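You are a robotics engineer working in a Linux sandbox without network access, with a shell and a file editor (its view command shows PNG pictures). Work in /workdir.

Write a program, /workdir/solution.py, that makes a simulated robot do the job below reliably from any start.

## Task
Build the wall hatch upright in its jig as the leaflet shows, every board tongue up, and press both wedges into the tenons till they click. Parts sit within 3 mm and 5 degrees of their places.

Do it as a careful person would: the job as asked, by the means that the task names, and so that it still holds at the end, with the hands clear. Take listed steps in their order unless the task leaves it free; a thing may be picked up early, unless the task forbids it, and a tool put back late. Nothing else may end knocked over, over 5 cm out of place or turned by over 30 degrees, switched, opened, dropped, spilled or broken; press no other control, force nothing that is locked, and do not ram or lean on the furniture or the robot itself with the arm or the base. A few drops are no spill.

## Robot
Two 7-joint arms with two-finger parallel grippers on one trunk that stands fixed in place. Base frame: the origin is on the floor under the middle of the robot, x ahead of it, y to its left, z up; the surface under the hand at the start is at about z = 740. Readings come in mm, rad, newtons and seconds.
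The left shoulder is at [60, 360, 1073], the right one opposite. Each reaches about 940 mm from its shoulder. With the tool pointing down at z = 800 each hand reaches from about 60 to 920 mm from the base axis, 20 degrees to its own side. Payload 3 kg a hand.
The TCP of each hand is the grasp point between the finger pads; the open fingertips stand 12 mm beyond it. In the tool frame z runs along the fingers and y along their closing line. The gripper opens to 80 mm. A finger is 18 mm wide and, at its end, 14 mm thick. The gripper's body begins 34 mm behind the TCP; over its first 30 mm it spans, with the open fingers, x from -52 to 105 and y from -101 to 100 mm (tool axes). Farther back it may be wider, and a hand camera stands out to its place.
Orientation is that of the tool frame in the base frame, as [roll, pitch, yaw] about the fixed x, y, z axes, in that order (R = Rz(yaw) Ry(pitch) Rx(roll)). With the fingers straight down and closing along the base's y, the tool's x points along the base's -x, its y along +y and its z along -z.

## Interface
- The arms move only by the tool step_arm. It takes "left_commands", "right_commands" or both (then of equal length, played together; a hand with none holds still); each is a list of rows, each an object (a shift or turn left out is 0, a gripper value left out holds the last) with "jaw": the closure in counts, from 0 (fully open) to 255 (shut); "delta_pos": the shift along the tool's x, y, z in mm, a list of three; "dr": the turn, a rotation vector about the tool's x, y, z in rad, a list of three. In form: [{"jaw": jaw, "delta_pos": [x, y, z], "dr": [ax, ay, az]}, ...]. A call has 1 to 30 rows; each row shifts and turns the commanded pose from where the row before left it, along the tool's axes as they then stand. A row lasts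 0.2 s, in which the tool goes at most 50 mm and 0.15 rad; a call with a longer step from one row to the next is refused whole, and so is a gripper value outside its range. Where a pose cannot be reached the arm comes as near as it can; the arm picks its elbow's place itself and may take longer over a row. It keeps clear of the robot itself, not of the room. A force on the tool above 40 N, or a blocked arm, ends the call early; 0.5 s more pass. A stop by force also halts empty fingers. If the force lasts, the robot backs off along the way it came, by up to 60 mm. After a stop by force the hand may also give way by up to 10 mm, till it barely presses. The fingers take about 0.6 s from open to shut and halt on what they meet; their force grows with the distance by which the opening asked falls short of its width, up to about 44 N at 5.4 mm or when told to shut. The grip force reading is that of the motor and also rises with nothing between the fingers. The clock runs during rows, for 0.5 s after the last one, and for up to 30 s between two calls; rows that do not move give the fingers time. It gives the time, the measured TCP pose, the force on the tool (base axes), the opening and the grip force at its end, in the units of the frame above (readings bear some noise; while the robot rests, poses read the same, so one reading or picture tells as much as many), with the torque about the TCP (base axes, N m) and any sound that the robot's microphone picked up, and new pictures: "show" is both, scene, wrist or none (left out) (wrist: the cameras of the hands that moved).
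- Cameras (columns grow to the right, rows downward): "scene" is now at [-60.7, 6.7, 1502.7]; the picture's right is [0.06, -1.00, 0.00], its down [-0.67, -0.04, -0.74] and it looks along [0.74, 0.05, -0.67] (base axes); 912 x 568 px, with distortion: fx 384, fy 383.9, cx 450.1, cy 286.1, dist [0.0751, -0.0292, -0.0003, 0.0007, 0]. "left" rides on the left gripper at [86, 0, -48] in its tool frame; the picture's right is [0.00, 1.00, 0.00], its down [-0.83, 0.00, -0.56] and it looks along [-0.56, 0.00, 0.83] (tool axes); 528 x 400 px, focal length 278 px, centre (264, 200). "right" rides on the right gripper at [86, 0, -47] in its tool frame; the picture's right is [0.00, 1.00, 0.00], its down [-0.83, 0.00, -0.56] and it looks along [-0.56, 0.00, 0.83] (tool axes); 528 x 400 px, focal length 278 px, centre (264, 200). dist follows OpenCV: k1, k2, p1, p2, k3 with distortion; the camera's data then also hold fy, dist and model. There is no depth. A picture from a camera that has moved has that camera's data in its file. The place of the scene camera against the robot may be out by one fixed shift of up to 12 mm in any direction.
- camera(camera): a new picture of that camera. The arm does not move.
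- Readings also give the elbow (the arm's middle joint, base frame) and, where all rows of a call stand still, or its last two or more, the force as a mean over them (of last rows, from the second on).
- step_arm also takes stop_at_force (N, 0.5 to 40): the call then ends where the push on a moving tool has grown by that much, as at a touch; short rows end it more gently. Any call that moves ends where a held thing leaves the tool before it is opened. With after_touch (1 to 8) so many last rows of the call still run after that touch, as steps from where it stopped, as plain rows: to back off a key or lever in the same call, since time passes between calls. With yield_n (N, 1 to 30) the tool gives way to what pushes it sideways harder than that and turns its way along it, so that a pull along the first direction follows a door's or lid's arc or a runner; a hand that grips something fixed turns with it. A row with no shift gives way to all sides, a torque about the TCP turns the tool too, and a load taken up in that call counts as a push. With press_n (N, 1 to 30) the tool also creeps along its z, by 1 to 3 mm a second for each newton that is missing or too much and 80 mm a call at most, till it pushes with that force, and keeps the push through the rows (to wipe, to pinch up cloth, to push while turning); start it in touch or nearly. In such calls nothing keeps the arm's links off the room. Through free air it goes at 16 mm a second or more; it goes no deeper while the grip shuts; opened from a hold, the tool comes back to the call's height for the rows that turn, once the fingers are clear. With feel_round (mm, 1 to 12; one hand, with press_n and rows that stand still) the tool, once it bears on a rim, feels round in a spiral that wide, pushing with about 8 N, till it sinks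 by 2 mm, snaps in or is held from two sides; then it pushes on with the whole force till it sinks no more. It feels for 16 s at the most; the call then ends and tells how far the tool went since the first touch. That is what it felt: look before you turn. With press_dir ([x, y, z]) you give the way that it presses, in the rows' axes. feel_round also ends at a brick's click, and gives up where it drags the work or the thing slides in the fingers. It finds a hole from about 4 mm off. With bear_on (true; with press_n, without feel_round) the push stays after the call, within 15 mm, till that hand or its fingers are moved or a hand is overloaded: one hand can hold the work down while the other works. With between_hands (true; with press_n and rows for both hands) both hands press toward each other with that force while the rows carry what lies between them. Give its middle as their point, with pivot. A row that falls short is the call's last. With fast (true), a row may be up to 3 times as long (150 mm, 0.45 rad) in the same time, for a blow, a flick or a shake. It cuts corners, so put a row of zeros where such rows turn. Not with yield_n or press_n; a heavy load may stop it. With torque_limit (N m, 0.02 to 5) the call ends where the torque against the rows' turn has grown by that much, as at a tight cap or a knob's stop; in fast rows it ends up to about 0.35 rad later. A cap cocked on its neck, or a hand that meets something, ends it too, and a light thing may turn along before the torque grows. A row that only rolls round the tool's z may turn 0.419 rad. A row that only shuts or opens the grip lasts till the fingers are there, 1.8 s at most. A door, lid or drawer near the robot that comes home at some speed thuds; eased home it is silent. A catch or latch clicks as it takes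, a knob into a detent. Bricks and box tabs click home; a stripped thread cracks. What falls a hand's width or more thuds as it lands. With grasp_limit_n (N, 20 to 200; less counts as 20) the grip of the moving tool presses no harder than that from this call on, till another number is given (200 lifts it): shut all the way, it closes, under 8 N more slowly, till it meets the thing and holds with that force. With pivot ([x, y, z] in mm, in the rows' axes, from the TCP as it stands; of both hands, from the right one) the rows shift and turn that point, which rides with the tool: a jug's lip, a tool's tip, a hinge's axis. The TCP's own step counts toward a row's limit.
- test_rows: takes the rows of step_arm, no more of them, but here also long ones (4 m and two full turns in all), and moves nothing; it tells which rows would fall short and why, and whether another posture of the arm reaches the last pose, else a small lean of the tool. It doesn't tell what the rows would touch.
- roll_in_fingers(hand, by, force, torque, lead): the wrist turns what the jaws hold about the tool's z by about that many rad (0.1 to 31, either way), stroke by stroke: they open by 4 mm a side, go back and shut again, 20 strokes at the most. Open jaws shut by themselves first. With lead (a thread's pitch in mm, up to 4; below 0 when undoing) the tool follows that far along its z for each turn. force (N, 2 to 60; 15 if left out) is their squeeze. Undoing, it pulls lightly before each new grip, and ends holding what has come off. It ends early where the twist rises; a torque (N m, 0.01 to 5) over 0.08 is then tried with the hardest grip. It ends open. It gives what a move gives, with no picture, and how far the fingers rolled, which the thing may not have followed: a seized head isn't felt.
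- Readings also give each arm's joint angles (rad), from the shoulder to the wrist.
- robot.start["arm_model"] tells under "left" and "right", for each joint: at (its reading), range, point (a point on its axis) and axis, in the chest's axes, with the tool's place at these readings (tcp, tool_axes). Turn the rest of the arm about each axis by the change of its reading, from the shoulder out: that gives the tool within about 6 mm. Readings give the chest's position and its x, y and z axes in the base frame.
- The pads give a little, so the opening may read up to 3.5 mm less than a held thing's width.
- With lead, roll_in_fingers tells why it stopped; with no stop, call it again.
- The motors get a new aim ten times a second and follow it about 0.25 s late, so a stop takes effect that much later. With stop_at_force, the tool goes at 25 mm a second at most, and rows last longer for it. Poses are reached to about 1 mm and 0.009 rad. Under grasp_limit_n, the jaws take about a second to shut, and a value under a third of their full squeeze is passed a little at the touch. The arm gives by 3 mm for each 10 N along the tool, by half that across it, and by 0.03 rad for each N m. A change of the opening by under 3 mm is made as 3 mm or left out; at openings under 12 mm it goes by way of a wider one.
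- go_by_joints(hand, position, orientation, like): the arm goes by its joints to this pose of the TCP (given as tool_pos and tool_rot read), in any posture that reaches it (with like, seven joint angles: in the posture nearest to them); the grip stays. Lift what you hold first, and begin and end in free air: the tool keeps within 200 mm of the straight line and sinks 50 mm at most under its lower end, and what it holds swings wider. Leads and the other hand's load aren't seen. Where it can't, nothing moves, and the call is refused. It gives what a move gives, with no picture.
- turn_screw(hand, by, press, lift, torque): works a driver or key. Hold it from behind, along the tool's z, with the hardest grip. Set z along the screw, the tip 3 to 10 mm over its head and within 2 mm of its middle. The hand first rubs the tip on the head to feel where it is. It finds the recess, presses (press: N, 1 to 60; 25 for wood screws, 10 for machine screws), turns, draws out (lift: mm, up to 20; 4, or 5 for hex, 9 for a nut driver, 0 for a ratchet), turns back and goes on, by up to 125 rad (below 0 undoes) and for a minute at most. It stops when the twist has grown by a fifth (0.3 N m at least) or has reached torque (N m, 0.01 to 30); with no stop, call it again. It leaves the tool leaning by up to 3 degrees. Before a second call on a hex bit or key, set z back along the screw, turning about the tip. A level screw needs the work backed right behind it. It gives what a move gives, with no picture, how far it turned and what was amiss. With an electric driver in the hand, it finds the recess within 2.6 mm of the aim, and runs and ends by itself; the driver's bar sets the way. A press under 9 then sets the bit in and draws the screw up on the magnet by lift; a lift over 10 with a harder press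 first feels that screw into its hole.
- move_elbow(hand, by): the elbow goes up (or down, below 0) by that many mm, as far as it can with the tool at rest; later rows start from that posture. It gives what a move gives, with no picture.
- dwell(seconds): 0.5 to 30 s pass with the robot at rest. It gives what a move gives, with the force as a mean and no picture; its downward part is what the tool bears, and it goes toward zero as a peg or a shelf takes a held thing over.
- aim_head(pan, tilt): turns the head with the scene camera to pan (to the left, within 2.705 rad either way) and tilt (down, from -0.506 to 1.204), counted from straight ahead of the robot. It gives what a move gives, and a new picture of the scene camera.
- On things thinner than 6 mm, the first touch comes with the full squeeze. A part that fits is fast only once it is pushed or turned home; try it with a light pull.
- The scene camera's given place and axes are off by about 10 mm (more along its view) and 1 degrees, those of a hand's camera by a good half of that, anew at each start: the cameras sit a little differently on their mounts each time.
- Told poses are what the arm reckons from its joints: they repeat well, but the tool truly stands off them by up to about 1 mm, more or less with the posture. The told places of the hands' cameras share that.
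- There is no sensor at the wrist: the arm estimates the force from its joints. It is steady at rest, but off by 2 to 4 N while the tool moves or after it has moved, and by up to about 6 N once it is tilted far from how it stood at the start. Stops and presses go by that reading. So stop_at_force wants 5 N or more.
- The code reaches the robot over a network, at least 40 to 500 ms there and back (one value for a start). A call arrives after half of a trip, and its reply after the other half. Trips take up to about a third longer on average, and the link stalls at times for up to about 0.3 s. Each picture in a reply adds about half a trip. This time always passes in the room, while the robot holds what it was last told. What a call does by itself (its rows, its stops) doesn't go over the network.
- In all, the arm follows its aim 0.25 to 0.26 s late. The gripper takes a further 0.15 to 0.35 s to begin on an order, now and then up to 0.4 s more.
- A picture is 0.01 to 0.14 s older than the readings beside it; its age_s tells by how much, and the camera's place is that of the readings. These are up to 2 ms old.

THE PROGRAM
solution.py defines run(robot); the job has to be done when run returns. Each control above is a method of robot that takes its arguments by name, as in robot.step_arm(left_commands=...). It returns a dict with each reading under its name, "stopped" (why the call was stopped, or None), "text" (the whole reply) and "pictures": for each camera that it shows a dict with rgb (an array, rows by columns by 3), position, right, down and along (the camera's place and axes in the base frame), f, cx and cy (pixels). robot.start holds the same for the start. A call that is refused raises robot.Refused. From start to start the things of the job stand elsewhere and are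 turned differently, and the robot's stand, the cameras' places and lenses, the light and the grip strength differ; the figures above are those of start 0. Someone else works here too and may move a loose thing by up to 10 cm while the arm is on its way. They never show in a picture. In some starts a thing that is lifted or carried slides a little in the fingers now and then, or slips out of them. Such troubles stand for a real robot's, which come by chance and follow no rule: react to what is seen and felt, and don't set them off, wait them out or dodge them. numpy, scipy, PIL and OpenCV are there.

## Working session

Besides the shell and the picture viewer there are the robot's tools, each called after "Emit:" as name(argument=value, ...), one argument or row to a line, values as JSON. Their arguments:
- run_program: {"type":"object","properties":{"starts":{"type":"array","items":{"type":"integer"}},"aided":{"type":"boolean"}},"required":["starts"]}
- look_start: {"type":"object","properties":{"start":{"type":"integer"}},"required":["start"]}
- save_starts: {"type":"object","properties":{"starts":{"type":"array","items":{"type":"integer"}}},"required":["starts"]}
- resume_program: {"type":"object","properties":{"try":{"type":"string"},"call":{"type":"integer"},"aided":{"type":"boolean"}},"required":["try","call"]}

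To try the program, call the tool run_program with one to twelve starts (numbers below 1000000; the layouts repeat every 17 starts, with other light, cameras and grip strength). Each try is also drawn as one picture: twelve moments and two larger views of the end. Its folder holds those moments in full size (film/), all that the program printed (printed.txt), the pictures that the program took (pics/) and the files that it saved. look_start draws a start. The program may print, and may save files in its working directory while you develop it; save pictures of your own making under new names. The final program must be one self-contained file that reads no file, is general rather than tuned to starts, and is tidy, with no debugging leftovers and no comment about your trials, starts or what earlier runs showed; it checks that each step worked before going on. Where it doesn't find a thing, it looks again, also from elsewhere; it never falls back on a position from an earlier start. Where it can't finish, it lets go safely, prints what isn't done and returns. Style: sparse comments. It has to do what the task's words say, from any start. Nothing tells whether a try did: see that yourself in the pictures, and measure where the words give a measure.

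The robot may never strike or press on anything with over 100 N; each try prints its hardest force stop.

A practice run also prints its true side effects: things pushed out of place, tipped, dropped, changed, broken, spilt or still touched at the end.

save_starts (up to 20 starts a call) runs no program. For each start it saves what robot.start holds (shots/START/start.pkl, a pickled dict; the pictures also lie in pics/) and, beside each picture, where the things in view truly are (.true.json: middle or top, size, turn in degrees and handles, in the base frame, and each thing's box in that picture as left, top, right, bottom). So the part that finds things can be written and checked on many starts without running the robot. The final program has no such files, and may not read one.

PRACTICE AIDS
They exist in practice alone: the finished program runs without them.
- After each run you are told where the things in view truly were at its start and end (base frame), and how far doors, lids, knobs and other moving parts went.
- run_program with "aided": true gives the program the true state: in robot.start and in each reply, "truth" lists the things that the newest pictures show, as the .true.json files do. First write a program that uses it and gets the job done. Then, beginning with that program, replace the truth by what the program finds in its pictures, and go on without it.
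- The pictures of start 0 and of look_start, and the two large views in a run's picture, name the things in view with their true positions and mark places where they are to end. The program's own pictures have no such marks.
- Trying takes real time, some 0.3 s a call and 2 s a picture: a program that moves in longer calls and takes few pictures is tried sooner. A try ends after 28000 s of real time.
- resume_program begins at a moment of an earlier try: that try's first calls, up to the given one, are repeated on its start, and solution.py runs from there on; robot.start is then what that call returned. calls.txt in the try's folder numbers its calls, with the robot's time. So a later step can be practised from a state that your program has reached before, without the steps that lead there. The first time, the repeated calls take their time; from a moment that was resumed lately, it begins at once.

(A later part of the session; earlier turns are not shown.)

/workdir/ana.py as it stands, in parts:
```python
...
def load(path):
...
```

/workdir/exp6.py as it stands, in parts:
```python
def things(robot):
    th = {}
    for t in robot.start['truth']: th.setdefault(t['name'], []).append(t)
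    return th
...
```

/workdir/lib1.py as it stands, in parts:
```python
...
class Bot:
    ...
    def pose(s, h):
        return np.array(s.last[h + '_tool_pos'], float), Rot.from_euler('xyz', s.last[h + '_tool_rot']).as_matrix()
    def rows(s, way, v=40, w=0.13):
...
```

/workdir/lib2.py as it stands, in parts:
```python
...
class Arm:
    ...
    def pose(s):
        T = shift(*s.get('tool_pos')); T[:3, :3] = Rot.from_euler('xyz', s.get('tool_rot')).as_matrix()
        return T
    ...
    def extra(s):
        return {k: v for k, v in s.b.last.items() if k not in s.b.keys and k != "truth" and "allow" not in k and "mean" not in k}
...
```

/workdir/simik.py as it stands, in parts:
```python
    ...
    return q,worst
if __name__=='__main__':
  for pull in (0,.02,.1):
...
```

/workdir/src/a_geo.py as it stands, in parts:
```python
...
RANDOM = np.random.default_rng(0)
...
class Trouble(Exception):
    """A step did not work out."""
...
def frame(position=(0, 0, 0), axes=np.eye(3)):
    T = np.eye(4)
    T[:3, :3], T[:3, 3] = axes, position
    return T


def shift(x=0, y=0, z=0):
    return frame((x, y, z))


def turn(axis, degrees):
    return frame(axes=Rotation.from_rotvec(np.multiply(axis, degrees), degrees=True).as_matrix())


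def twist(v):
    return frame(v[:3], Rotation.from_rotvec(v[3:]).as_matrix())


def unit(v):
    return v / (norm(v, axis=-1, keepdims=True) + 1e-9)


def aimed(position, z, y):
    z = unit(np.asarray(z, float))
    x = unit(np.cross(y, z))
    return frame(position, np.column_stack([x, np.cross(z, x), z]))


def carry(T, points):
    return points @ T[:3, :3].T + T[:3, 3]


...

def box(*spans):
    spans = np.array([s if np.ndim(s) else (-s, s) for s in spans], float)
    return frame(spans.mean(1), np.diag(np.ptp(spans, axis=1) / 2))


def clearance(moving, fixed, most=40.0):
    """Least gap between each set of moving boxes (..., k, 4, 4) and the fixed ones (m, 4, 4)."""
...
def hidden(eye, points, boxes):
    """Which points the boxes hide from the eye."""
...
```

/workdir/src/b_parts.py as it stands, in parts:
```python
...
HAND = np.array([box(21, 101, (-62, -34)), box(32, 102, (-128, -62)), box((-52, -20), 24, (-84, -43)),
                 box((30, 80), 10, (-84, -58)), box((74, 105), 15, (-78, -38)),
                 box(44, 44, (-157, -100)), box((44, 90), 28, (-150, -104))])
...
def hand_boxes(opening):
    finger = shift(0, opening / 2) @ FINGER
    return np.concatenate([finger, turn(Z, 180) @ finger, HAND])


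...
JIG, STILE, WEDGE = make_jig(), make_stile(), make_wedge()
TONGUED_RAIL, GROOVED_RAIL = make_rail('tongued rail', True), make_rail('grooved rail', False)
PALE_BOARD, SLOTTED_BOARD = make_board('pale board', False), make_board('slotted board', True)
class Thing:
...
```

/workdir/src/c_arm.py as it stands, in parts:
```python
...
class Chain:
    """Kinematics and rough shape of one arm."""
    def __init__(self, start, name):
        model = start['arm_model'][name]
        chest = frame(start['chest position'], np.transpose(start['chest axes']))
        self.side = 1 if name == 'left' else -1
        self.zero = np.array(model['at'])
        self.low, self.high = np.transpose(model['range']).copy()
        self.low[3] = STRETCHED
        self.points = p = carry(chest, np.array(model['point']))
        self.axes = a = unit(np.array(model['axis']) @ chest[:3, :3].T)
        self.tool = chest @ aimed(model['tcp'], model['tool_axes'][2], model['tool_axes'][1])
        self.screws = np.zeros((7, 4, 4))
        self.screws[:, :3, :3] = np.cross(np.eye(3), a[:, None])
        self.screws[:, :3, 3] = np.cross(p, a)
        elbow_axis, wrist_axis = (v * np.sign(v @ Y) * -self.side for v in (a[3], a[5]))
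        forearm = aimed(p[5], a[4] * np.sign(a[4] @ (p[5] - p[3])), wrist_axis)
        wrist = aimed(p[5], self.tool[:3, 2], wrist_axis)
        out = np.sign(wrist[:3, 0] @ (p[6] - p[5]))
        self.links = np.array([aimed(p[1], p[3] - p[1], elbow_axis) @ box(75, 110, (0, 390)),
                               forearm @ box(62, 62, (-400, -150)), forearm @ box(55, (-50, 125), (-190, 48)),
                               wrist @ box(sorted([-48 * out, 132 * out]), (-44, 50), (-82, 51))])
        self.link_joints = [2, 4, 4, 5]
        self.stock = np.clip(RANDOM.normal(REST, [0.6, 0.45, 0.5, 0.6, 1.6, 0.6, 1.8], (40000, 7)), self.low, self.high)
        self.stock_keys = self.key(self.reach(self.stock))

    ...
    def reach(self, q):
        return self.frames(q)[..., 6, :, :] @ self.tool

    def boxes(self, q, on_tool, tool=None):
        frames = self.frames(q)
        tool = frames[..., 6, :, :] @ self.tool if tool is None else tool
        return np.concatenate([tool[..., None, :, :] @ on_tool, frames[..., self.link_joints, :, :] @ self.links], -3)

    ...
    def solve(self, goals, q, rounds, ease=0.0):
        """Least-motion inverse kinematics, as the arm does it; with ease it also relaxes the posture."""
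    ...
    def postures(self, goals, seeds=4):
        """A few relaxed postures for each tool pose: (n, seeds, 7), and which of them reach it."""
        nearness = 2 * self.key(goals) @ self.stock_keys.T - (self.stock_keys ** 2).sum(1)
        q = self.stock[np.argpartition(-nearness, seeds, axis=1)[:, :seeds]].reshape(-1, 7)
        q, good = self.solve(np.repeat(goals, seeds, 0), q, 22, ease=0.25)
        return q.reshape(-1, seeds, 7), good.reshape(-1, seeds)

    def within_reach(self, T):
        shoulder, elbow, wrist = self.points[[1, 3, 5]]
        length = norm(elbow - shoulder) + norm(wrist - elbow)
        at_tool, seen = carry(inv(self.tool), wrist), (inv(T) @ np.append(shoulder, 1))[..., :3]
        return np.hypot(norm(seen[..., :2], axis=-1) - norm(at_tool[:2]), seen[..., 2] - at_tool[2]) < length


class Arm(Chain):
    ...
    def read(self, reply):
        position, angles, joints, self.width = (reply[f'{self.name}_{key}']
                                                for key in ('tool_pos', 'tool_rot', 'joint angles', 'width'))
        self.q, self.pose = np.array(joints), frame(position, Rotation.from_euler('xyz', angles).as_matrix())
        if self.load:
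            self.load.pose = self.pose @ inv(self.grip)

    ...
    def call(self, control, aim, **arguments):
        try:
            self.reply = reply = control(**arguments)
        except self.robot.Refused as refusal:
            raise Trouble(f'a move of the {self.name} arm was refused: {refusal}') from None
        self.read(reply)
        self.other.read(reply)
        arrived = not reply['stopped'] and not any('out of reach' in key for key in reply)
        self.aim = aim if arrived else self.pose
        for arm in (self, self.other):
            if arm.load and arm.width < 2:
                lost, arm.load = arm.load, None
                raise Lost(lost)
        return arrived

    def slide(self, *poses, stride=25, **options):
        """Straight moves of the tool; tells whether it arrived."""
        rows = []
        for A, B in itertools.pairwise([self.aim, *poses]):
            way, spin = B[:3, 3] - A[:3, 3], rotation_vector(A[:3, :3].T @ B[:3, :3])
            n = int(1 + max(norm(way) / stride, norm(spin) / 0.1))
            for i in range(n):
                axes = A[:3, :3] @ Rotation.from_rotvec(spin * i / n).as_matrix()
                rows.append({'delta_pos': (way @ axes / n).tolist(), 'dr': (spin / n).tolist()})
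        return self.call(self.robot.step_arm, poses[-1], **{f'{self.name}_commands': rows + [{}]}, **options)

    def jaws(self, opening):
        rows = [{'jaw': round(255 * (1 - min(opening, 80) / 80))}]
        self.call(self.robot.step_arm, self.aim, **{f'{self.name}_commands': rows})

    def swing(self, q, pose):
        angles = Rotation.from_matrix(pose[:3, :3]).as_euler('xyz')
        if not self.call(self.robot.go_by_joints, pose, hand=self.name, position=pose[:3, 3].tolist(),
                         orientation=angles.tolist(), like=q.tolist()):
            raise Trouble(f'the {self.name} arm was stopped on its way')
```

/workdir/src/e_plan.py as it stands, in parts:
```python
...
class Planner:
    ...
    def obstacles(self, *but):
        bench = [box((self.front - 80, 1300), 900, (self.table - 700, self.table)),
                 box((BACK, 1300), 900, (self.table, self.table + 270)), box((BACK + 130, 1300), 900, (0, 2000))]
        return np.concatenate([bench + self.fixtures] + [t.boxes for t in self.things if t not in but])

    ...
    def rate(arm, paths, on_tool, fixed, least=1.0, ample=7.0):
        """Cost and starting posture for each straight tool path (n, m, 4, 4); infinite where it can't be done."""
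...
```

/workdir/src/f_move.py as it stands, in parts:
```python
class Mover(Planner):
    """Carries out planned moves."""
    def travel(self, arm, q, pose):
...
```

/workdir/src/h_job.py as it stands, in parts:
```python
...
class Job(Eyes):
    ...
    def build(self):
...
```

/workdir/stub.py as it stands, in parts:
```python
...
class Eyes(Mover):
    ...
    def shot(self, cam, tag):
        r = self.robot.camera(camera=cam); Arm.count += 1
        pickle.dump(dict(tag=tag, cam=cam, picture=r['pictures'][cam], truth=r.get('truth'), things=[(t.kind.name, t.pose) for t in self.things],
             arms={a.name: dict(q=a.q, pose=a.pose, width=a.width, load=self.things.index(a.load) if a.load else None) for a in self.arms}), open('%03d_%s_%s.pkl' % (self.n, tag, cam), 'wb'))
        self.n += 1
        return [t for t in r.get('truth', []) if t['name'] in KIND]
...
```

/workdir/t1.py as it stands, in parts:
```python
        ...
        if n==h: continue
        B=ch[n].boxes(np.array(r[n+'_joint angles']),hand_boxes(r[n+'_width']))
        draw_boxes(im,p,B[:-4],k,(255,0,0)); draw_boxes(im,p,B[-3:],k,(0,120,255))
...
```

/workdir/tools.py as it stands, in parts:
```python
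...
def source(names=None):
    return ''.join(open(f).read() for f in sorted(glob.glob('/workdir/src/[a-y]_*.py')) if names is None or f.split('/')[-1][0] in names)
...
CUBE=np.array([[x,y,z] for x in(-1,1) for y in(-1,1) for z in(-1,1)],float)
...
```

View /workdir/start0/pics/000_scene.png

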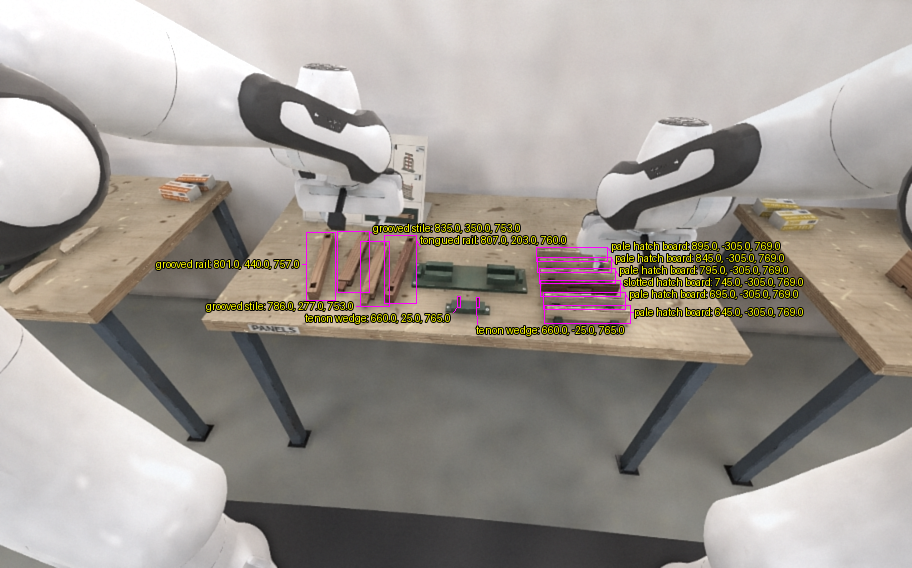

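```bash
cd /workdir && cat tools.py t2.py; ls runs runs/011_start1; cut -c1-200 runs/011_start1/printed.txt | tail -30
```

```text
import numpy as np, pickle, cv2, sys, glob
np.set_printoptions(precision=2, suppress=True, linewidth=200)
def source(names=None):
    return ''.join(open(f).read() for f in sorted(glob.glob('/workdir/src/[a-y]_*.py')) if names is None or f.split('/')[-1][0] in names)
def scene_proj(p,P):
    C=np.array([p['right'],p['down'],p['along']]).T
    q=(P-np.array(p['position']))@C; xy=q[:,:2]/q[:,2:]
    if 'dist' in p:
        r2=(xy**2).sum(1,keepdims=True); d=p['dist']; xy=xy*(1+d[0]*r2+d[1]*r2*r2)
    return xy*p['f']+[p['cx'],p['cy']], q[:,2]>20
CUBE=np.array([[x,y,z] for x in(-1,1) for y in(-1,1) for z in(-1,1)],float)
def draw_boxes(im,p,boxes,k=2,col=(255,0,0)):
    for B in boxes:
        uv,ok=scene_proj(p,CUBE@B[:3,:3].T+B[:3,3])
        for i in range(8):
            for j in range(i):
                if bin(i^j).count('1')==1 and ok[i] and ok[j]: cv2.line(im,tuple((uv[i]*k).astype(int).tolist()),tuple((uv[j]*k).astype(int).tolist()),col,1,cv2.LINE_AA)
from tools import *
import time, json
t=time.time()
exec(source('abce'))
print('load',time.time()-t,[len(k.grips) for k in (TONGUED_RAIL,GROOVED_RAIL,STILE,PALE_BOARD,WEDGE)])
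class Fake:
    class Refused(Exception): pass
LYING = np.array([[0, 0, 1., 0], [0, -1, 0, 0], [1, 0, 0, 0], [0, 0, 0, 1]])
KIND={'tongued rail':TONGUED_RAIL,'grooved rail':GROOVED_RAIL,'grooved stile':STILE,'pale hatch board':PALE_BOARD,'slotted hatch board':SLOTTED_BOARD,'tenon wedge':WEDGE}
def from_truth(t):
    k=KIND[t['name']]; x,y,z=t['centre']
    if k is STILE: return Thing(k,shift(x,y,753)@turn(Z,t['yaw']+90)@LYING@shift(0,0,-110.5))
    return Thing(k,shift(x,y,t['foot_top_z'][0])@turn(Z,t['yaw']+90))
def describe(G): return G[:3,3].round(0),G[:3,2].round(2),G[:3,0].round(1)
for n in map(int,sys.argv[1:]):
    r=Fake(); r.start=pickle.load(open(f'shots/{n}/start.pkl','rb'))
    P=Planner(r); jig=Thing(JIG,shift(785,0,752))
    P.things=[jig]+[from_truth(t) for t in json.load(open(f'shots/{n}/pics/000_scene.true.json'))['things']]
    loose=P.things[1:]
    J=jig.pose
    steps=[[Seat('r',TONGUED_RAIL,lambda:J,24,[])],[Seat('sl',STILE,lambda:J@shift(0,112,34)@turn(Z,180),30,[])],[Seat('sr',STILE,lambda:J@shift(0,-112,34),30,[])]]
    steps+=[[Seat('b',SLOTTED_BOARD if k==4 else PALE_BOARD,lambda k=k:J@shift(0,0,34+36*k),217-36*k,[],(-40,0,1),(0,20,40))] for k in range(6)]
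    steps+=[[Seat('t',GROOVED_RAIL,lambda:J@shift(0,0,251),34,[])]]+[[Seat('w',WEDGE,lambda s=s:J@shift(0,116*s,265),20,[])] for s in(1,-1)]
    def jump(arm,q):
        t=time.time(); route=P.plan_route(arm,q); print('     route',None if route is None else len(route),round(time.time()-t,1),q)
        put(arm,q)
    def put(arm,q):
        arm.q=q; arm.pose=arm.reach(q)
        if arm.load: arm.load.pose=arm.pose@inv(arm.grip)
    def park(arm):
        q,g=arm.postures((shift(520,420*arm.side,1080)@turn(Y,180))[None]); jump(arm,q[0][g[0]][0])
    for seats in steps:
        seat=seats[0]; t=time.time()
        part,arm,i,tilt,q=P.plan_pick([p for p in loose if p.kind is seat.kind],seats)
        print(seat.name,tilt,arm.name,part.middle,describe(part.kind.grips[i]),round(time.time()-t,1))
        arm.width=part.kind.widths[i]+9; jump(arm,q); arm.width-=9; arm.load=part; arm.grip=part.kind.grips[i]; put(arm,q)
        while True:
            c,q,w=P.rate_placings(arm,part,seat,arm.grip[None],[arm.width])
            if np.isfinite(c[0]): break
            t=time.time(); H,i,qg,qt=P.plan_handover(arm,seats); print('  handover',H[:3,3],H[:3,2],describe(part.kind.grips[i]),round(time.time()-t,1))
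            jump(arm,qg); o=arm.other; o.width=part.kind.widths[i]+9; jump(o,qt); arm.load=None
            put(o,o.solve((H@part.kind.grips[i])[None],qt[None],9)[0][0]); o.width-=9; o.hold(part)
            put(arm,arm.solve((arm.pose@shift(0,0,-55))[None],qg[None],9)[0][0]); park(arm); arm=o
        print('  place',c,w[0][1]); jump(arm,q[0]); arm.load=None; part.pose=seat.place()@w[0][0]; loose.remove(part)
        if part.kind is STILE and arm.pose[2,2]>-.6: put(arm,arm.solve((arm.pose@shift(0,0,-45))[None],arm.q[None],9)[0][0])
        park(arm)
runs:
002_start1
003_start0
004_start0
005_start0
006_start0
007_start0
008_start0
009_start0
010_start1
011_start1

runs/011_start1:
000_pick_left.pkl
001_measure_left.pkl
002_measure_right.pkl
003_measure_left.pkl
004_measure_right.pkl
005_measure_left.pkl
006_measure_right.pkl
007_seat_right.pkl
008_pick_left.pkl
calls.txt
film
film.png
pics
printed.txt
solution.py
33 40.5 l s [750.  277.6 810.3] [ 0.   0.6 -0.2] w 42.8 [-1.2, 0.4, 0.4] [ 0.07  0.79  0.05  1.6  -0.05  0.76 -2.99]  
34 41.5 l s [750.  277.5 810.3] [ 0.   0.5 -0.2] w 42.8 [-1.2, 0.3, 0.4] [ 0.07  0.79  0.05  1.6  -0.05  0.76 -2.99]  
35 44.5 l s [749.9 277.1 755.4] [-0.1  0.1 -0.1] w 42.8 [-1.4, 0.6, 0.8] [ 0.07  0.9   0.06  1.55 -0.07  0.69 -2.98]  
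36 46.3 l s [749.9 277.1 755.5] [-0.1  0.1  0. ] w 33.7 [-0.8, 0.8, 0.8] [ 0.07  0.9   0.06  1.56 -0.07  0.69 -2.98]  
37 48.1 l s [749.8 277.6 810.8] [-0.2  0.6  0.3] w 33.7 [-1.3, 1.2, -2.5] [ 0.06  0.79  0.07  1.59 -0.07  0.76 -2.98]  
38 50.6 l J [765.  313.7 860.8] [-0.2 -0.3 -0.2] w 33.7 [-1.6, 1.4, -0.1] [ 0.16  0.73 -0.    1.58 -0.69  0.88 -2.21] dq 0.01 
39 52.7 l J [790.9 261.7 906.9] [-0.2  0.3  0. ] w 33.7 [-1.7, 0.9, -0.8] [ 0.35  0.69 -0.07  1.7  -1.65  0.9  -1.23] dq 0.01 
solution.py:821: UserWarning: Gimbal lock detected. Setting third angle to zero since it is not possible to uniquely determine all angles.
  self.travel(arm, q, seat.path(flip, fall)[0] @ arm.grip)
40 54.9 l J [782.3 111.9 942.4] [-0.2 -0.1 -0.1] w 33.8 [-2.2, 1.0, -0.5] [ 0.53  0.66 -0.14  1.81 -2.6   0.93 -0.25] dq 0.01 
Traceback (most recent call last):
  File "solution.py", line 880, in run
    Job(robot).build()
    ~~~~~~~~~~~~~~~~^^
  File "solution.py", line 866, in build
    self.fill(seats)
    ~~~~~~~~~^^^^^^^
  File "solution.py", line 854, in fill
    return self.insert(arm, seat, starts[0], *ways[0])
           ~~~~~~~~~~~^^^^^^^^^^^^^^^^^^^^^^^^^^^^^^^^
  File "solution.py", line 823, in insert
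    self.post(arm.other, points, np.concatenate([arm.body, shift(*-seat.staging) @ arm.body, shift(0, 0, -seat.depth) @ arm.body]))
    ~~~~~~~~~^^^^^^^^^^^^^^^^^^^^^^^^^^^^^^^^^^^^^^^^^^^^^^^^^^^^^^^^^^^^^^^^^^^^^^^^^^^^^^^^^^^^^^^^^^^^^^^^^^^^^^^^^^^^^^^^^^^^^^
  File "solution.py", line 664, in post
    raise Trouble(f'the {arm.name} camera can not get a view')
<run_path>.Trouble: the right camera can not get a view
```

```bash
cd /workdir && cat > fake.py <<'EOF'
# kinematic stand-in of the robot, for offline checks of the planner
from tools import *
import time, json, warnings
exec(source('abcef'))
LYING = np.array([[0, 0, 1., 0], [0, -1, 0, 0], [1, 0, 0, 0], [0, 0, 0, 1]])
KIND={'tongued rail':TONGUED_RAIL,'grooved rail':GROOVED_RAIL,'grooved stile':STILE,'pale hatch board':PALE_BOARD,'slotted hatch board':SLOTTED_BOARD,'tenon wedge':WEDGE}
def from_truth(t):
    k=KIND[t['name']]; x,y,z=t['centre']
    if k is STILE: return Thing(k,shift(x,y,753)@turn(Z,t['yaw']+90)@LYING@shift(0,0,-110.5))
    return Thing(k,shift(x,y,t['foot_top_z'][0])@turn(Z,t['yaw']+90))
class Fake:
    class Refused(Exception): pass
    def __init__(s,n):
        s.n=n; s.start=pickle.load(open(f'shots/{n}/start.pkl','rb')); s.state={k:v for k,v in s.start.items() if k not in('pictures','arm_model')}; s.state['stopped']=None
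        s.ch={a:Chain(s.start,a) for a in('left','right')}; s.calls=0; s.job=None
        for a in s.ch: s.put(a,np.array(s.start[a+'_joint angles']))
    def put(s,a,q):
        T=s.ch[a].reach(q); s.state[a+'_joint angles']=q; s.state[a+'_tool_pos']=T[:3,3]
        with warnings.catch_warnings():
            warnings.simplefilter('ignore'); s.state[a+'_tool_rot']=Rotation.from_matrix(T[:3,:3]).as_euler('xyz')
    def step_arm(s,left_commands=None,right_commands=None,**kw):
        s.calls+=1; extra={}
        for a,rows in(('left',left_commands),('right',right_commands)):
            if not rows: continue
            assert len(rows)<=30,len(rows)
            q=np.array(s.state[a+'_joint angles']); T=s.ch[a].reach(q)
            for r in rows:
                T=T@twist(np.r_[r.get('delta_pos',[0,0,0]),r.get('dr',[0,0,0])])
                q,ok=s.ch[a].solve(T[None],q[None],8); q=q[0]
                if not ok[0]: extra['out of reach']=1; print('OUT OF REACH',a,T[:3,3])
                if 'jaw' in r:
                    w=80*(1-r['jaw']/255)
                    if w<1:
                        w=0
                        for t in s.job.things[1:]:
                            G=inv(t.pose)@T; d=norm(t.kind.grips[:,:3,3]-G[:3,3],axis=1)+20*(1-abs(t.kind.grips[:,:3,1]@G[:3,1]))
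                            if d.min()<4: w=t.kind.widths[d.argmin()]-.4
                    s.state[a+'_width']=w
            s.put(a,q)
        return dict(s.state,**extra)
    def go_by_joints(s,hand,position,orientation,like):
        s.calls+=1; T=frame(position,Rotation.from_euler('xyz',orientation).as_matrix())
        q,ok=s.ch[hand].solve(T[None],np.array(like)[None],8); assert ok[0]; s.put(hand,q[0]); return dict(s.state)
class Eyes(Mover):
    def __init__(self, robot):
        super().__init__(robot); self.robot = robot; robot.job=self
    def survey(self):
        self.jig = Thing(JIG, shift(785, 0, 752))
        self.things = [self.jig] + [from_truth(t) for t in json.load(open(f'shots/{self.robot.n}/pics/000_scene.true.json'))['things'] if t['name'] in KIND]
        self.fixtures = [box((615, 925), (-380, -230), (740, 760)), box((645, 675), 60, (740, 758.5))]
    def check_pick(self, arm, part): print(round(time.time()-t0),self.robot.calls,'pick',part.kind.name,arm.name,part.middle)
    def search(self, part): raise SystemExit('search')
    def junction(self, part, supports):
        c = CUBE
        own = np.concatenate([carry(B, c) for B in part.boxes]); own = own[own[:, 2] < own[:, 2].min() + 40]
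        sup = np.concatenate([carry(B, c) for s in supports for B in s.boxes])
        return np.concatenate([own, sup[norm(sup[:, None] - own, axis=2).min(1) < 65]])
    def measure(self, arm, supports): print(round(time.time()-t0),self.robot.calls,'   measure',arm.name,arm.pose[:3,3],arm.pose[:3,2],arm.pose[:3,0],'cam',(arm.other.pose@arm.other.mount)[:3,3])
    def check_seat(self, seat, part, arm): pass
    def wedge_test(self,*a): pass
exec(source('h'))
if __name__=='__main__':
    for n in map(int,sys.argv[1:]):
        t0=time.time(); r=Fake(n); J=Job(r); J.build(); print('done',n,r.calls,time.time()-t0)
EOF
cat > t3.py <<'EOF'
from fake import *
import fake; fake.t0=time.time()
r=Fake(1); J=Job(r)
old=Mover.post
def post(self,arm,points,keep_clear,**k):
    try: return old(self,arm,points,keep_clear,**k)
    except Trouble:
        middle=points.mean(0); print(middle, arm.other.pose)
        for swing,rise,distance,roll in itertools.product((0,40,60),(20,35,50,65),(280,),(0,180)):
            way=(turn(Z, -swing * arm.side) @ turn(Y, rise))[:3, :3] @ -X
            T=aimed(middle + distance * way, -way, -Z) @ turn(Z, roll)@inv(arm.mount)
            q,g=arm.postures(T[None]); q=q[0]
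            print(swing,rise,roll,T[:3,3],arm.within_reach(T),g[0],clearance(T@hand_boxes(80),self.obstacles()).round(),clearance(T@hand_boxes(80),keep_clear).round(),clearance(arm.boxes(q,HAND[:0]),keep_clear).round(),clearance(arm.boxes(q,HAND[:0]),self.obstacles()).round())
        raise
Mover.post=post
J.build()
EOF
python t3.py 2>&1 | tail -50
```

```text
<string>:86: UserWarning: Gimbal lock detected. Setting third angle to zero since it is not possible to uniquely determine all angles.
1 2 pick tongued rail left [824. 213. 757.]
1 10    measure left [785.  25. 817.] [-0.   -0.17 -0.98] [ 0.    0.98 -0.17] cam [ 583.44 -169.13  875.27]
  insert bottom rail fall 0 short -3.0 [0.0, 0.0, 0.0]
2 17 pick stile left [750. 277. 753.]
[785.   115.5  798.94] [[  0.    0.    1.  782.5]
 [  0.   -1.    0.  112. ]
 [  1.   -0.   -0.  942.5]
 [  0.    0.    0.    1. ]]
0 20 0 [589.22 115.25 822.32] True [ True  True  True  True] 11.0 -41.0 [40. 40. 40. 40.] [40. 40. 40. 40.]
0 20 180 [619.99 115.75 906.87] True [ True  True  True  True] 40.0 -107.0 [-76. -75. -76. -76.] [40. 40. 40. 40.]
0 35 0 [601.95 115.25 872.2 ] True [ True  True  True  True] 40.0 -61.0 [30. 30. 30. 30.] [40. 40. 40. 40.]
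0 35 180 [653.55 115.75 945.9 ] True [ True  True  True  True] 40.0 -64.0 [-68. -68. -72. -65.] [40. 40. 40. 40.]
0 50 0 [627.14 115.25 917.08] True [ True  True  True  True] 40.0 -83.0 [-24. -24. -24. -24.] [40. 40. 40. 40.]
0 50 180 [696.06 115.75 974.91] True [ True  True  True  True] 29.0 -53.0 [-62. -63. -62. -62.] [40. 40. 40. 40.]
0 65 0 [663.1  115.25 953.91] True [ True  True  True  True] 40.0 -96.0 [-78. -78. -78. -78.] [40. 40. 40. 40.]
0 65 180 [744.64 115.75 991.93] False [False False False False] -24.0 -15.0 [-115.  -18.  -28.  -70.] [  -6. -106.  -91.  -42.]
40 20 0 [635.19 -10.53 822.32] True [ True  True  True  True] 1.0 40.0 [40. 40. 40. 40.] [-20. -20. -20. -20.]
40 20 180 [658.44   9.63 906.87] True [ True  True  True  True] 40.0 -17.0 [40. 40. 33. 39.] [40. 40. 40. 40.]
40 35 0 [644.93  -2.35 872.2 ] True [ True  True  True  True] 37.0 5.0 [40. 40. 40. 40.] [40. 40. 40. 40.]
40 35 180 [684.14  31.2  945.9 ] True [ True  True  True  True] 40.0 -33.0 [24. 26. 20. 20.] [40. 40. 40. 40.]
40 50 0 [664.24  13.84 917.08] True [False False False False] 40.0 -9.0 [40. 40. 40. 40.] [40. 40. 40. 40.]
40 50 180 [716.71  58.52 974.91] True [ True  True  True  True] 18.0 -26.0 [-11. -11. -13. -14.] [40. 40. 40. 40.]
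40 65 0 [691.78  36.95 953.91] True [ True  True  True  True] 40.0 -24.0 [40. 26. 40. 40.] [40. 40. 40. 40.]
40 65 180 [753.92  89.75 991.93] False [False False False False] -26.0 -24.0 [ -0.  -5. -27.   0.] [-131. -113.  -78. -129.]
60 20 0 [687.33 -54.17 822.32] True [ True  True  True  True] -5.0 40.0 [40. 40. 40. 40.] [-37. -37. -37. -37.]
60 20 180 [702.28 -27.28 906.87] True [ True  True  True  True] 40.0 -2.0 [40. 40. 40. 40.] [40. 40. 40. 40.]
60 35 0 [693.69 -43.15 872.2 ] True [ True  True  True  True] 40.0 16.0 [40. 40. 40. 40.] [40. 40. 40. 40.]
60 35 180 [719.06   1.79 945.9 ] True [ True  True  True  True] 40.0 -30.0 [40. 39. 40. 40.] [40. 40. 40. 40.]
60 50 0 [706.29 -21.33 917.08] True [ True  True  True  True] 40.0 -8.0 [40. 40. 40. 40.] [40. 40. 40. 40.]
60 50 180 [740.32  38.6  974.91] True [ True  True  True  True] 17.0 -20.0 [15. 14. 16. 15.] [40. 40. 40. 40.]
60 65 0 [724.27   9.81 953.91] True [ True  True  True  True] 40.0 -34.0 [40. 40. 40. 40.] [40. 40. 40. 40.]
60 65 180 [764.61  80.67 991.93] False [False False False False] -26.0 -25.0 [ 15.   8.   7. -33.] [-132. -121. -125.  -75.]
Traceback (most recent call last):
  File "/workdir/t3.py", line 16, in <module>
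    J.build()
    ~~~~~~~^^
  File "<string>", line 131, in build
  File "<string>", line 119, in fill
  File "<string>", line 88, in insert
  File "/workdir/t3.py", line 6, in post
    try: return old(self,arm,points,keep_clear,**k)
                ~~~^^^^^^^^^^^^^^^^^^^^^^^^^^^^^^^^
  File "<string>", line 664, in post
fake.Trouble: the right camera can not get a view
```

```bash
cd /workdir && ls runs/011_start1/pics | head -30; cat > mont.py <<'EOF'
import sys,pickle,cv2,numpy as np
out=sys.argv[1]; cols=int(sys.argv[2]); k=float(sys.argv[3]); ims=[]
for f in sys.argv[4:]:
    if f.endswith('.pkl'): im=np.ascontiguousarray(pickle.load(open(f,'rb'))['picture']['rgb'][...,::-1])
    else: im=cv2.imread(f)
    im=cv2.resize(im,(int(528*k),int(400*k)),interpolation=cv2.INTER_CUBIC if k>1 else cv2.INTER_AREA)
    cv2.putText(im,f.split('/')[-1][:-4],(4,14),0,.45,(0,0,255),1,cv2.LINE_AA); ims.append(im)
while len(ims)%cols: ims.append(ims[0]*0)
cv2.imwrite(out,np.vstack([np.hstack(ims[i:i+cols]) for i in range(0,len(ims),cols)]))
EOF
python mont.py v/a.png 2 1.5 runs/011_start1/{000_pick_left,001_measure_left,002_measure_right,008_pick_left}.pkl
```

```text
000_left.json
000_left.png
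000_right.json
000_right.png
000_scene.json
000_scene.png
003_left.json
003_left.png
015_left.json
015_left.png
016_right.json
016_right.png
022_left.json
022_left.png
023_right.json
023_right.png
028_left.json
028_left.png
029_right.json
029_right.png
035_right.json
035_right.png
039_left.json
039_left.png
```

View /workdir/v/a.png

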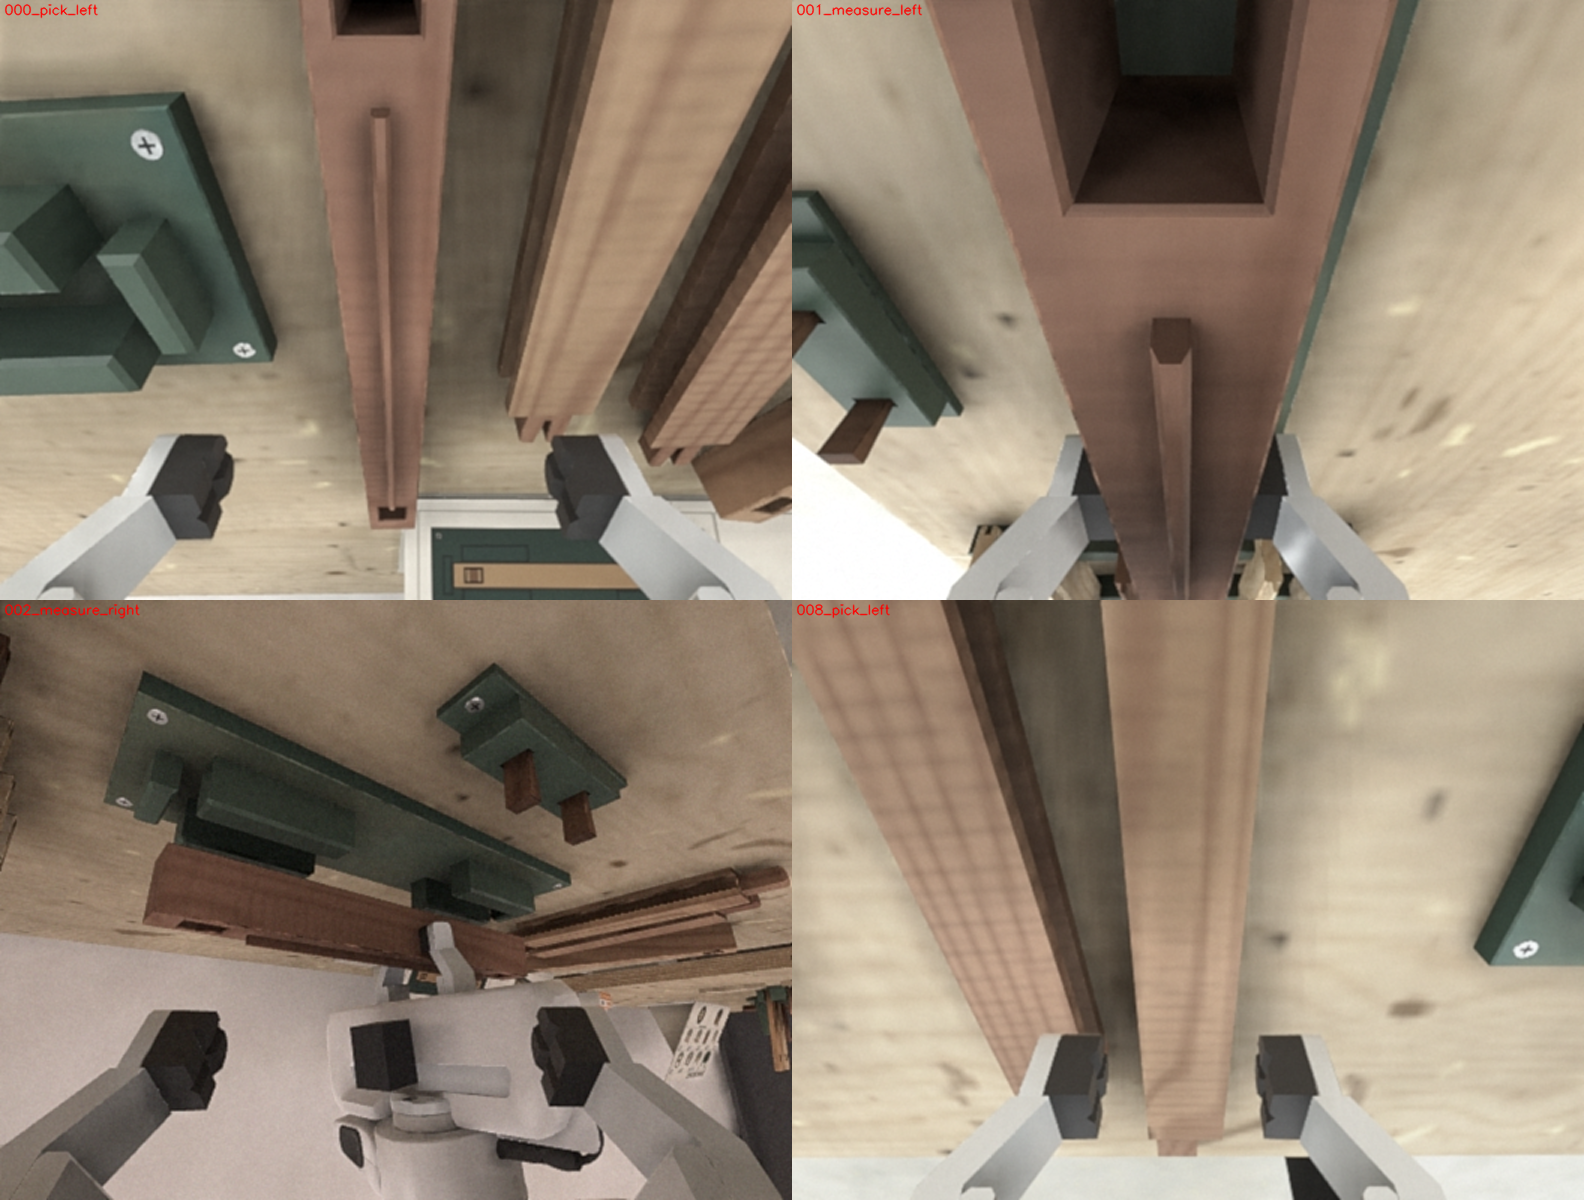

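```bash
cd /workdir && python - <<'EOF'
import re
s=open('src/f_move.py').read()
i=s.index("    def post(")
s=s[:i]+'''    def post(self, arm, points, keep_clear=HAND[:0], near=200, shun=None):
        """Takes the arm to where its camera sees most of the points from close by, if possible not from the point shun."""
        middle, n = points.mean(0), 400
        swing, rise = np.radians(RANDOM.uniform([-30, 12], [85, 75], (n, 2))).T
        ways = np.column_stack([-np.cos(swing) * np.cos(rise), arm.side * np.sin(swing) * np.cos(rise), np.sin(rise)])
        distances = near + RANDOM.uniform(0, 15, n) ** 2
        cameras = np.array([aimed(middle + distance * way, -way, -Z) @ turn(Z, RANDOM.choice([0, 0, 90, 180, 180, 270]))
                            @ turn(X, RANDOM.uniform(-15, 5)) for way, distance in zip(ways, distances)])
        tools = cameras @ inv(arm.mount)
        costs, starts = self.rate(arm, tools[:, None], hand_boxes(80), np.concatenate([self.obstacles(), keep_clear]), 20, 40)
        in_view = np.concatenate([arm.other.body] + [t.boxes for t in self.things])
        for i in np.nonzero(np.isfinite(costs))[0]:
            eye, seen = cameras[i, :3, 3], carry(inv(cameras[i]), points)
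            clear = (abs(seen[:, :2]) < seen[:, 2:] * [0.85, 0.62]).all(1)
            clear &= ~hidden(eye, points + 3 * unit(eye - points), np.concatenate([in_view, tools[i] @ hand_boxes(80)[:6]]))
            costs[i] = 0.15 * costs[i] - 4 * clear.mean() + distances[i] / 200
            if shun is not None:
                costs[i] += 4 * ways[i] @ unit(shun - middle)
        if np.isinf(costs.min()):
            raise Trouble(f'the {arm.name} camera can not get a view')
        if arm.width < 75:
            arm.jaws(80)
        self.travel(arm, starts[costs.argmin()], tools[costs.argmin()])

'''
open('src/f_move.py','w').write(s)
s=open('src/c_arm.py').read()
s=s.replace("""        angles = Rotation.from_matrix(pose[:3, :3]).as_euler('xyz')
        if not self.call(self.robot.go_by_joints, pose, hand=self.name, position=pose[:3, 3].tolist(),
                         orientation=angles.tolist(), like=q.tolist()):""","""        if not self.call(self.robot.go_by_joints, pose, hand=self.name, position=pose[:3, 3].tolist(),
                         orientation=roll_pitch_yaw(pose), like=q.tolist()):""")
open('src/c_arm.py','w').write(s)
s=open('src/a_geo.py').read()
s=s.replace("def box(*spans):","""def roll_pitch_yaw(T):
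    yaw = np.arctan2(T[1, 0], T[0, 0])
    R = turn(Z, -np.degrees(yaw)) @ T
    return [float(a) for a in (np.arctan2(-R[1, 2], R[1, 1]), np.arctan2(-R[2, 0], R[0, 0]), yaw)]


def box(*spans):""")
open('src/a_geo.py','w').write(s)
EOF
time python fake.py 1 2>&1 | tail -50
```

```text
1 2 pick tongued rail left [824. 213. 757.]
1 11    measure left [785.  25. 817.] [ 0.   -0.17 -0.98] [ 0.    0.98 -0.17] cam [ 524.41 -162.9   889.2 ]
  insert bottom rail fall 0 short -3.0 [0.0, 0.0, 0.0]
2 18 pick stile left [750. 277. 753.]
3 28    measure left [782.5 112.  942.5] [ 1.  0. -0.] [0. 0. 1.] cam [ 717.6  -147.62  874.53]
  insert left stile fall 0 short -3.0 [0.0, 0.0, 0.0]
4 37 pick stile left [779.   337.86 753.  ]
5 48    measure left [ 652.72   22.92 1025.22] [-0.37 -0.57 -0.73] [ 0.15  0.74 -0.65] cam [ 698.38 -182.37 1150.12]
6 61    measure right [ 785. -116. 1067.] [ 0. -0. -1.] [ 0. -1.  0.] cam [ 700.25 -153.48 1002.88]
  insert right stile fall 0 short -3.0 [0.0, 0.0, 0.0]
9 72 pick pale board right [ 695. -305.  766.]
10 82    measure right [ 745.   -0. 1035.] [ 0.    0.26 -0.97] [-0.    0.97  0.26] cam [ 736.28  266.35 1086.6 ]
  insert board 1 fall 40 short 40.0 [0.0, 0.0, 0.0]
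11 90 pick pale board right [ 645. -305.  766.]
12 100    measure right [ 745.   -6. 1035.] [ 0.    0.26 -0.97] [-0.    0.97  0.26] cam [ 669.88  212.11 1093.37]
  insert board 2 fall 20 short 20.0 [0.0, 0.0, 0.0]
13 108 pick pale board right [ 795. -305.  766.]
15 119    measure right [ 745.   -6. 1035.] [ 0.    0.26 -0.97] [-0.    0.97  0.26] cam [ 733.31  212.71 1076.86]
  insert board 3 fall 0 short -3.0 [0.0, 0.0, 0.0]
15 126 pick pale board right [ 845. -305.  766.]
16 135    measure right [ 745.  -12. 1035.] [ 0.    0.26 -0.97] [-0.    0.97  0.26] cam [ 641.04  146.68 1074.39]
  insert board 4 fall 0 short -3.0 [0.0, 0.0, 0.0]
17 142 pick slotted board right [ 745. -305.  766.]
17 154    measure right [ 745.  -18. 1035.] [ 0.    0.26 -0.97] [-0.    0.97  0.26] cam [ 727.41  201.91 1078.9 ]
  insert board 5 fall 0 short -3.0 [0.0, 0.0, 0.0]
Traceback (most recent call last):
  File "/workdir/fake.py", line 64, in <module>
    t0=time.time(); r=Fake(n); J=Job(r); J.build(); print('done',n,r.calls,time.time()-t0)
                                         ~~~~~~~^^
  File "<string>", line 131, in build
  File "<string>", line 114, in fill
  File "<string>", line 43, in pick
  File "<string>", line 550, in plan_pick
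Trouble: no way to take a pale board to its place
real	0m18.854s
user	0m24.058s
sys	0m0.359s
```

```bash
cd /workdir && ls runs/004_start0 | head -80 | tr '\n' ' '; cat show.py; python show.py runs/004_start0 v/a.png r19 r20 r21 r22 r23 r24 r25 r26 r27
```

```text
calls.txt film film.png l00.pkl l01.pkl l02.pkl l03.pkl l04.pkl l05.pkl l06.pkl l07.pkl l08.pkl l09.pkl l10.pkl l11.pkl l12.pkl l13.pkl l14.pkl l15.pkl l16.pkl l17.pkl l18.pkl pics printed.txt r19.pkl r20.pkl r21.pkl r22.pkl r23.pkl r24.pkl r25.pkl r26.pkl r27.pkl r28.pkl solution.py import pickle,numpy as np,cv2,sys
def im(path,k=2):
    p=list(pickle.load(open(path,'rb'))['pictures'].values())[0]
    a=p['rgb']
    if a.shape[0]==400: a=a[::-1,::-1]
    return cv2.resize(a,None,fx=k,fy=k,interpolation=cv2.INTER_CUBIC)
if __name__=='__main__':
    d=sys.argv[1]; out=sys.argv[2]; names=sys.argv[3:]
    k=2 if len(names)<=2 else 1.5
    ims=[im(f'{d}/{n}.pkl',k) for n in names]
    if len(ims)<=2: o=np.vstack(ims)
    else:
        if len(ims)%2: ims.append(ims[0]*0)
        o=np.vstack([np.hstack(ims[i:i+2]) for i in range(0,len(ims),2)])
    cv2.imwrite(f'v/{out}.png',o[:,:,::-1])
```

View /workdir/v/a.png

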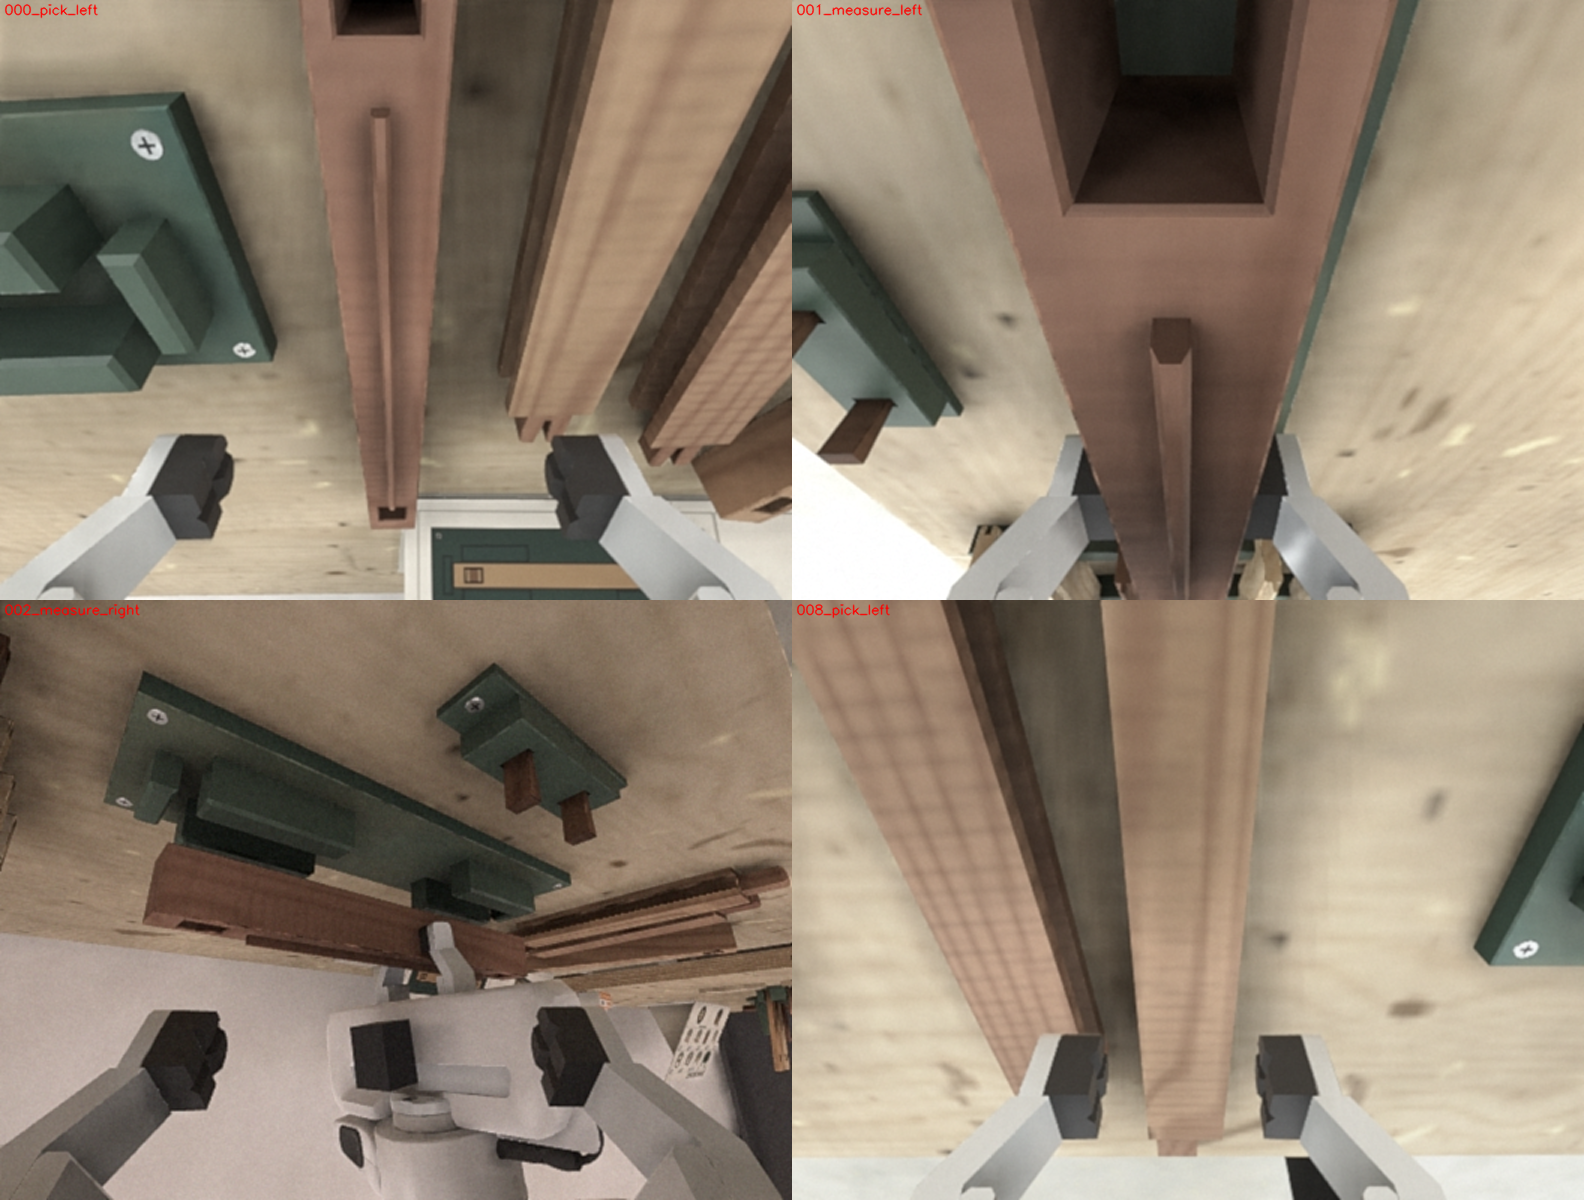

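```bash
cd /workdir && python show.py runs/004_start0 b r22 r24 r26 r28
```

```text
(no output)
```

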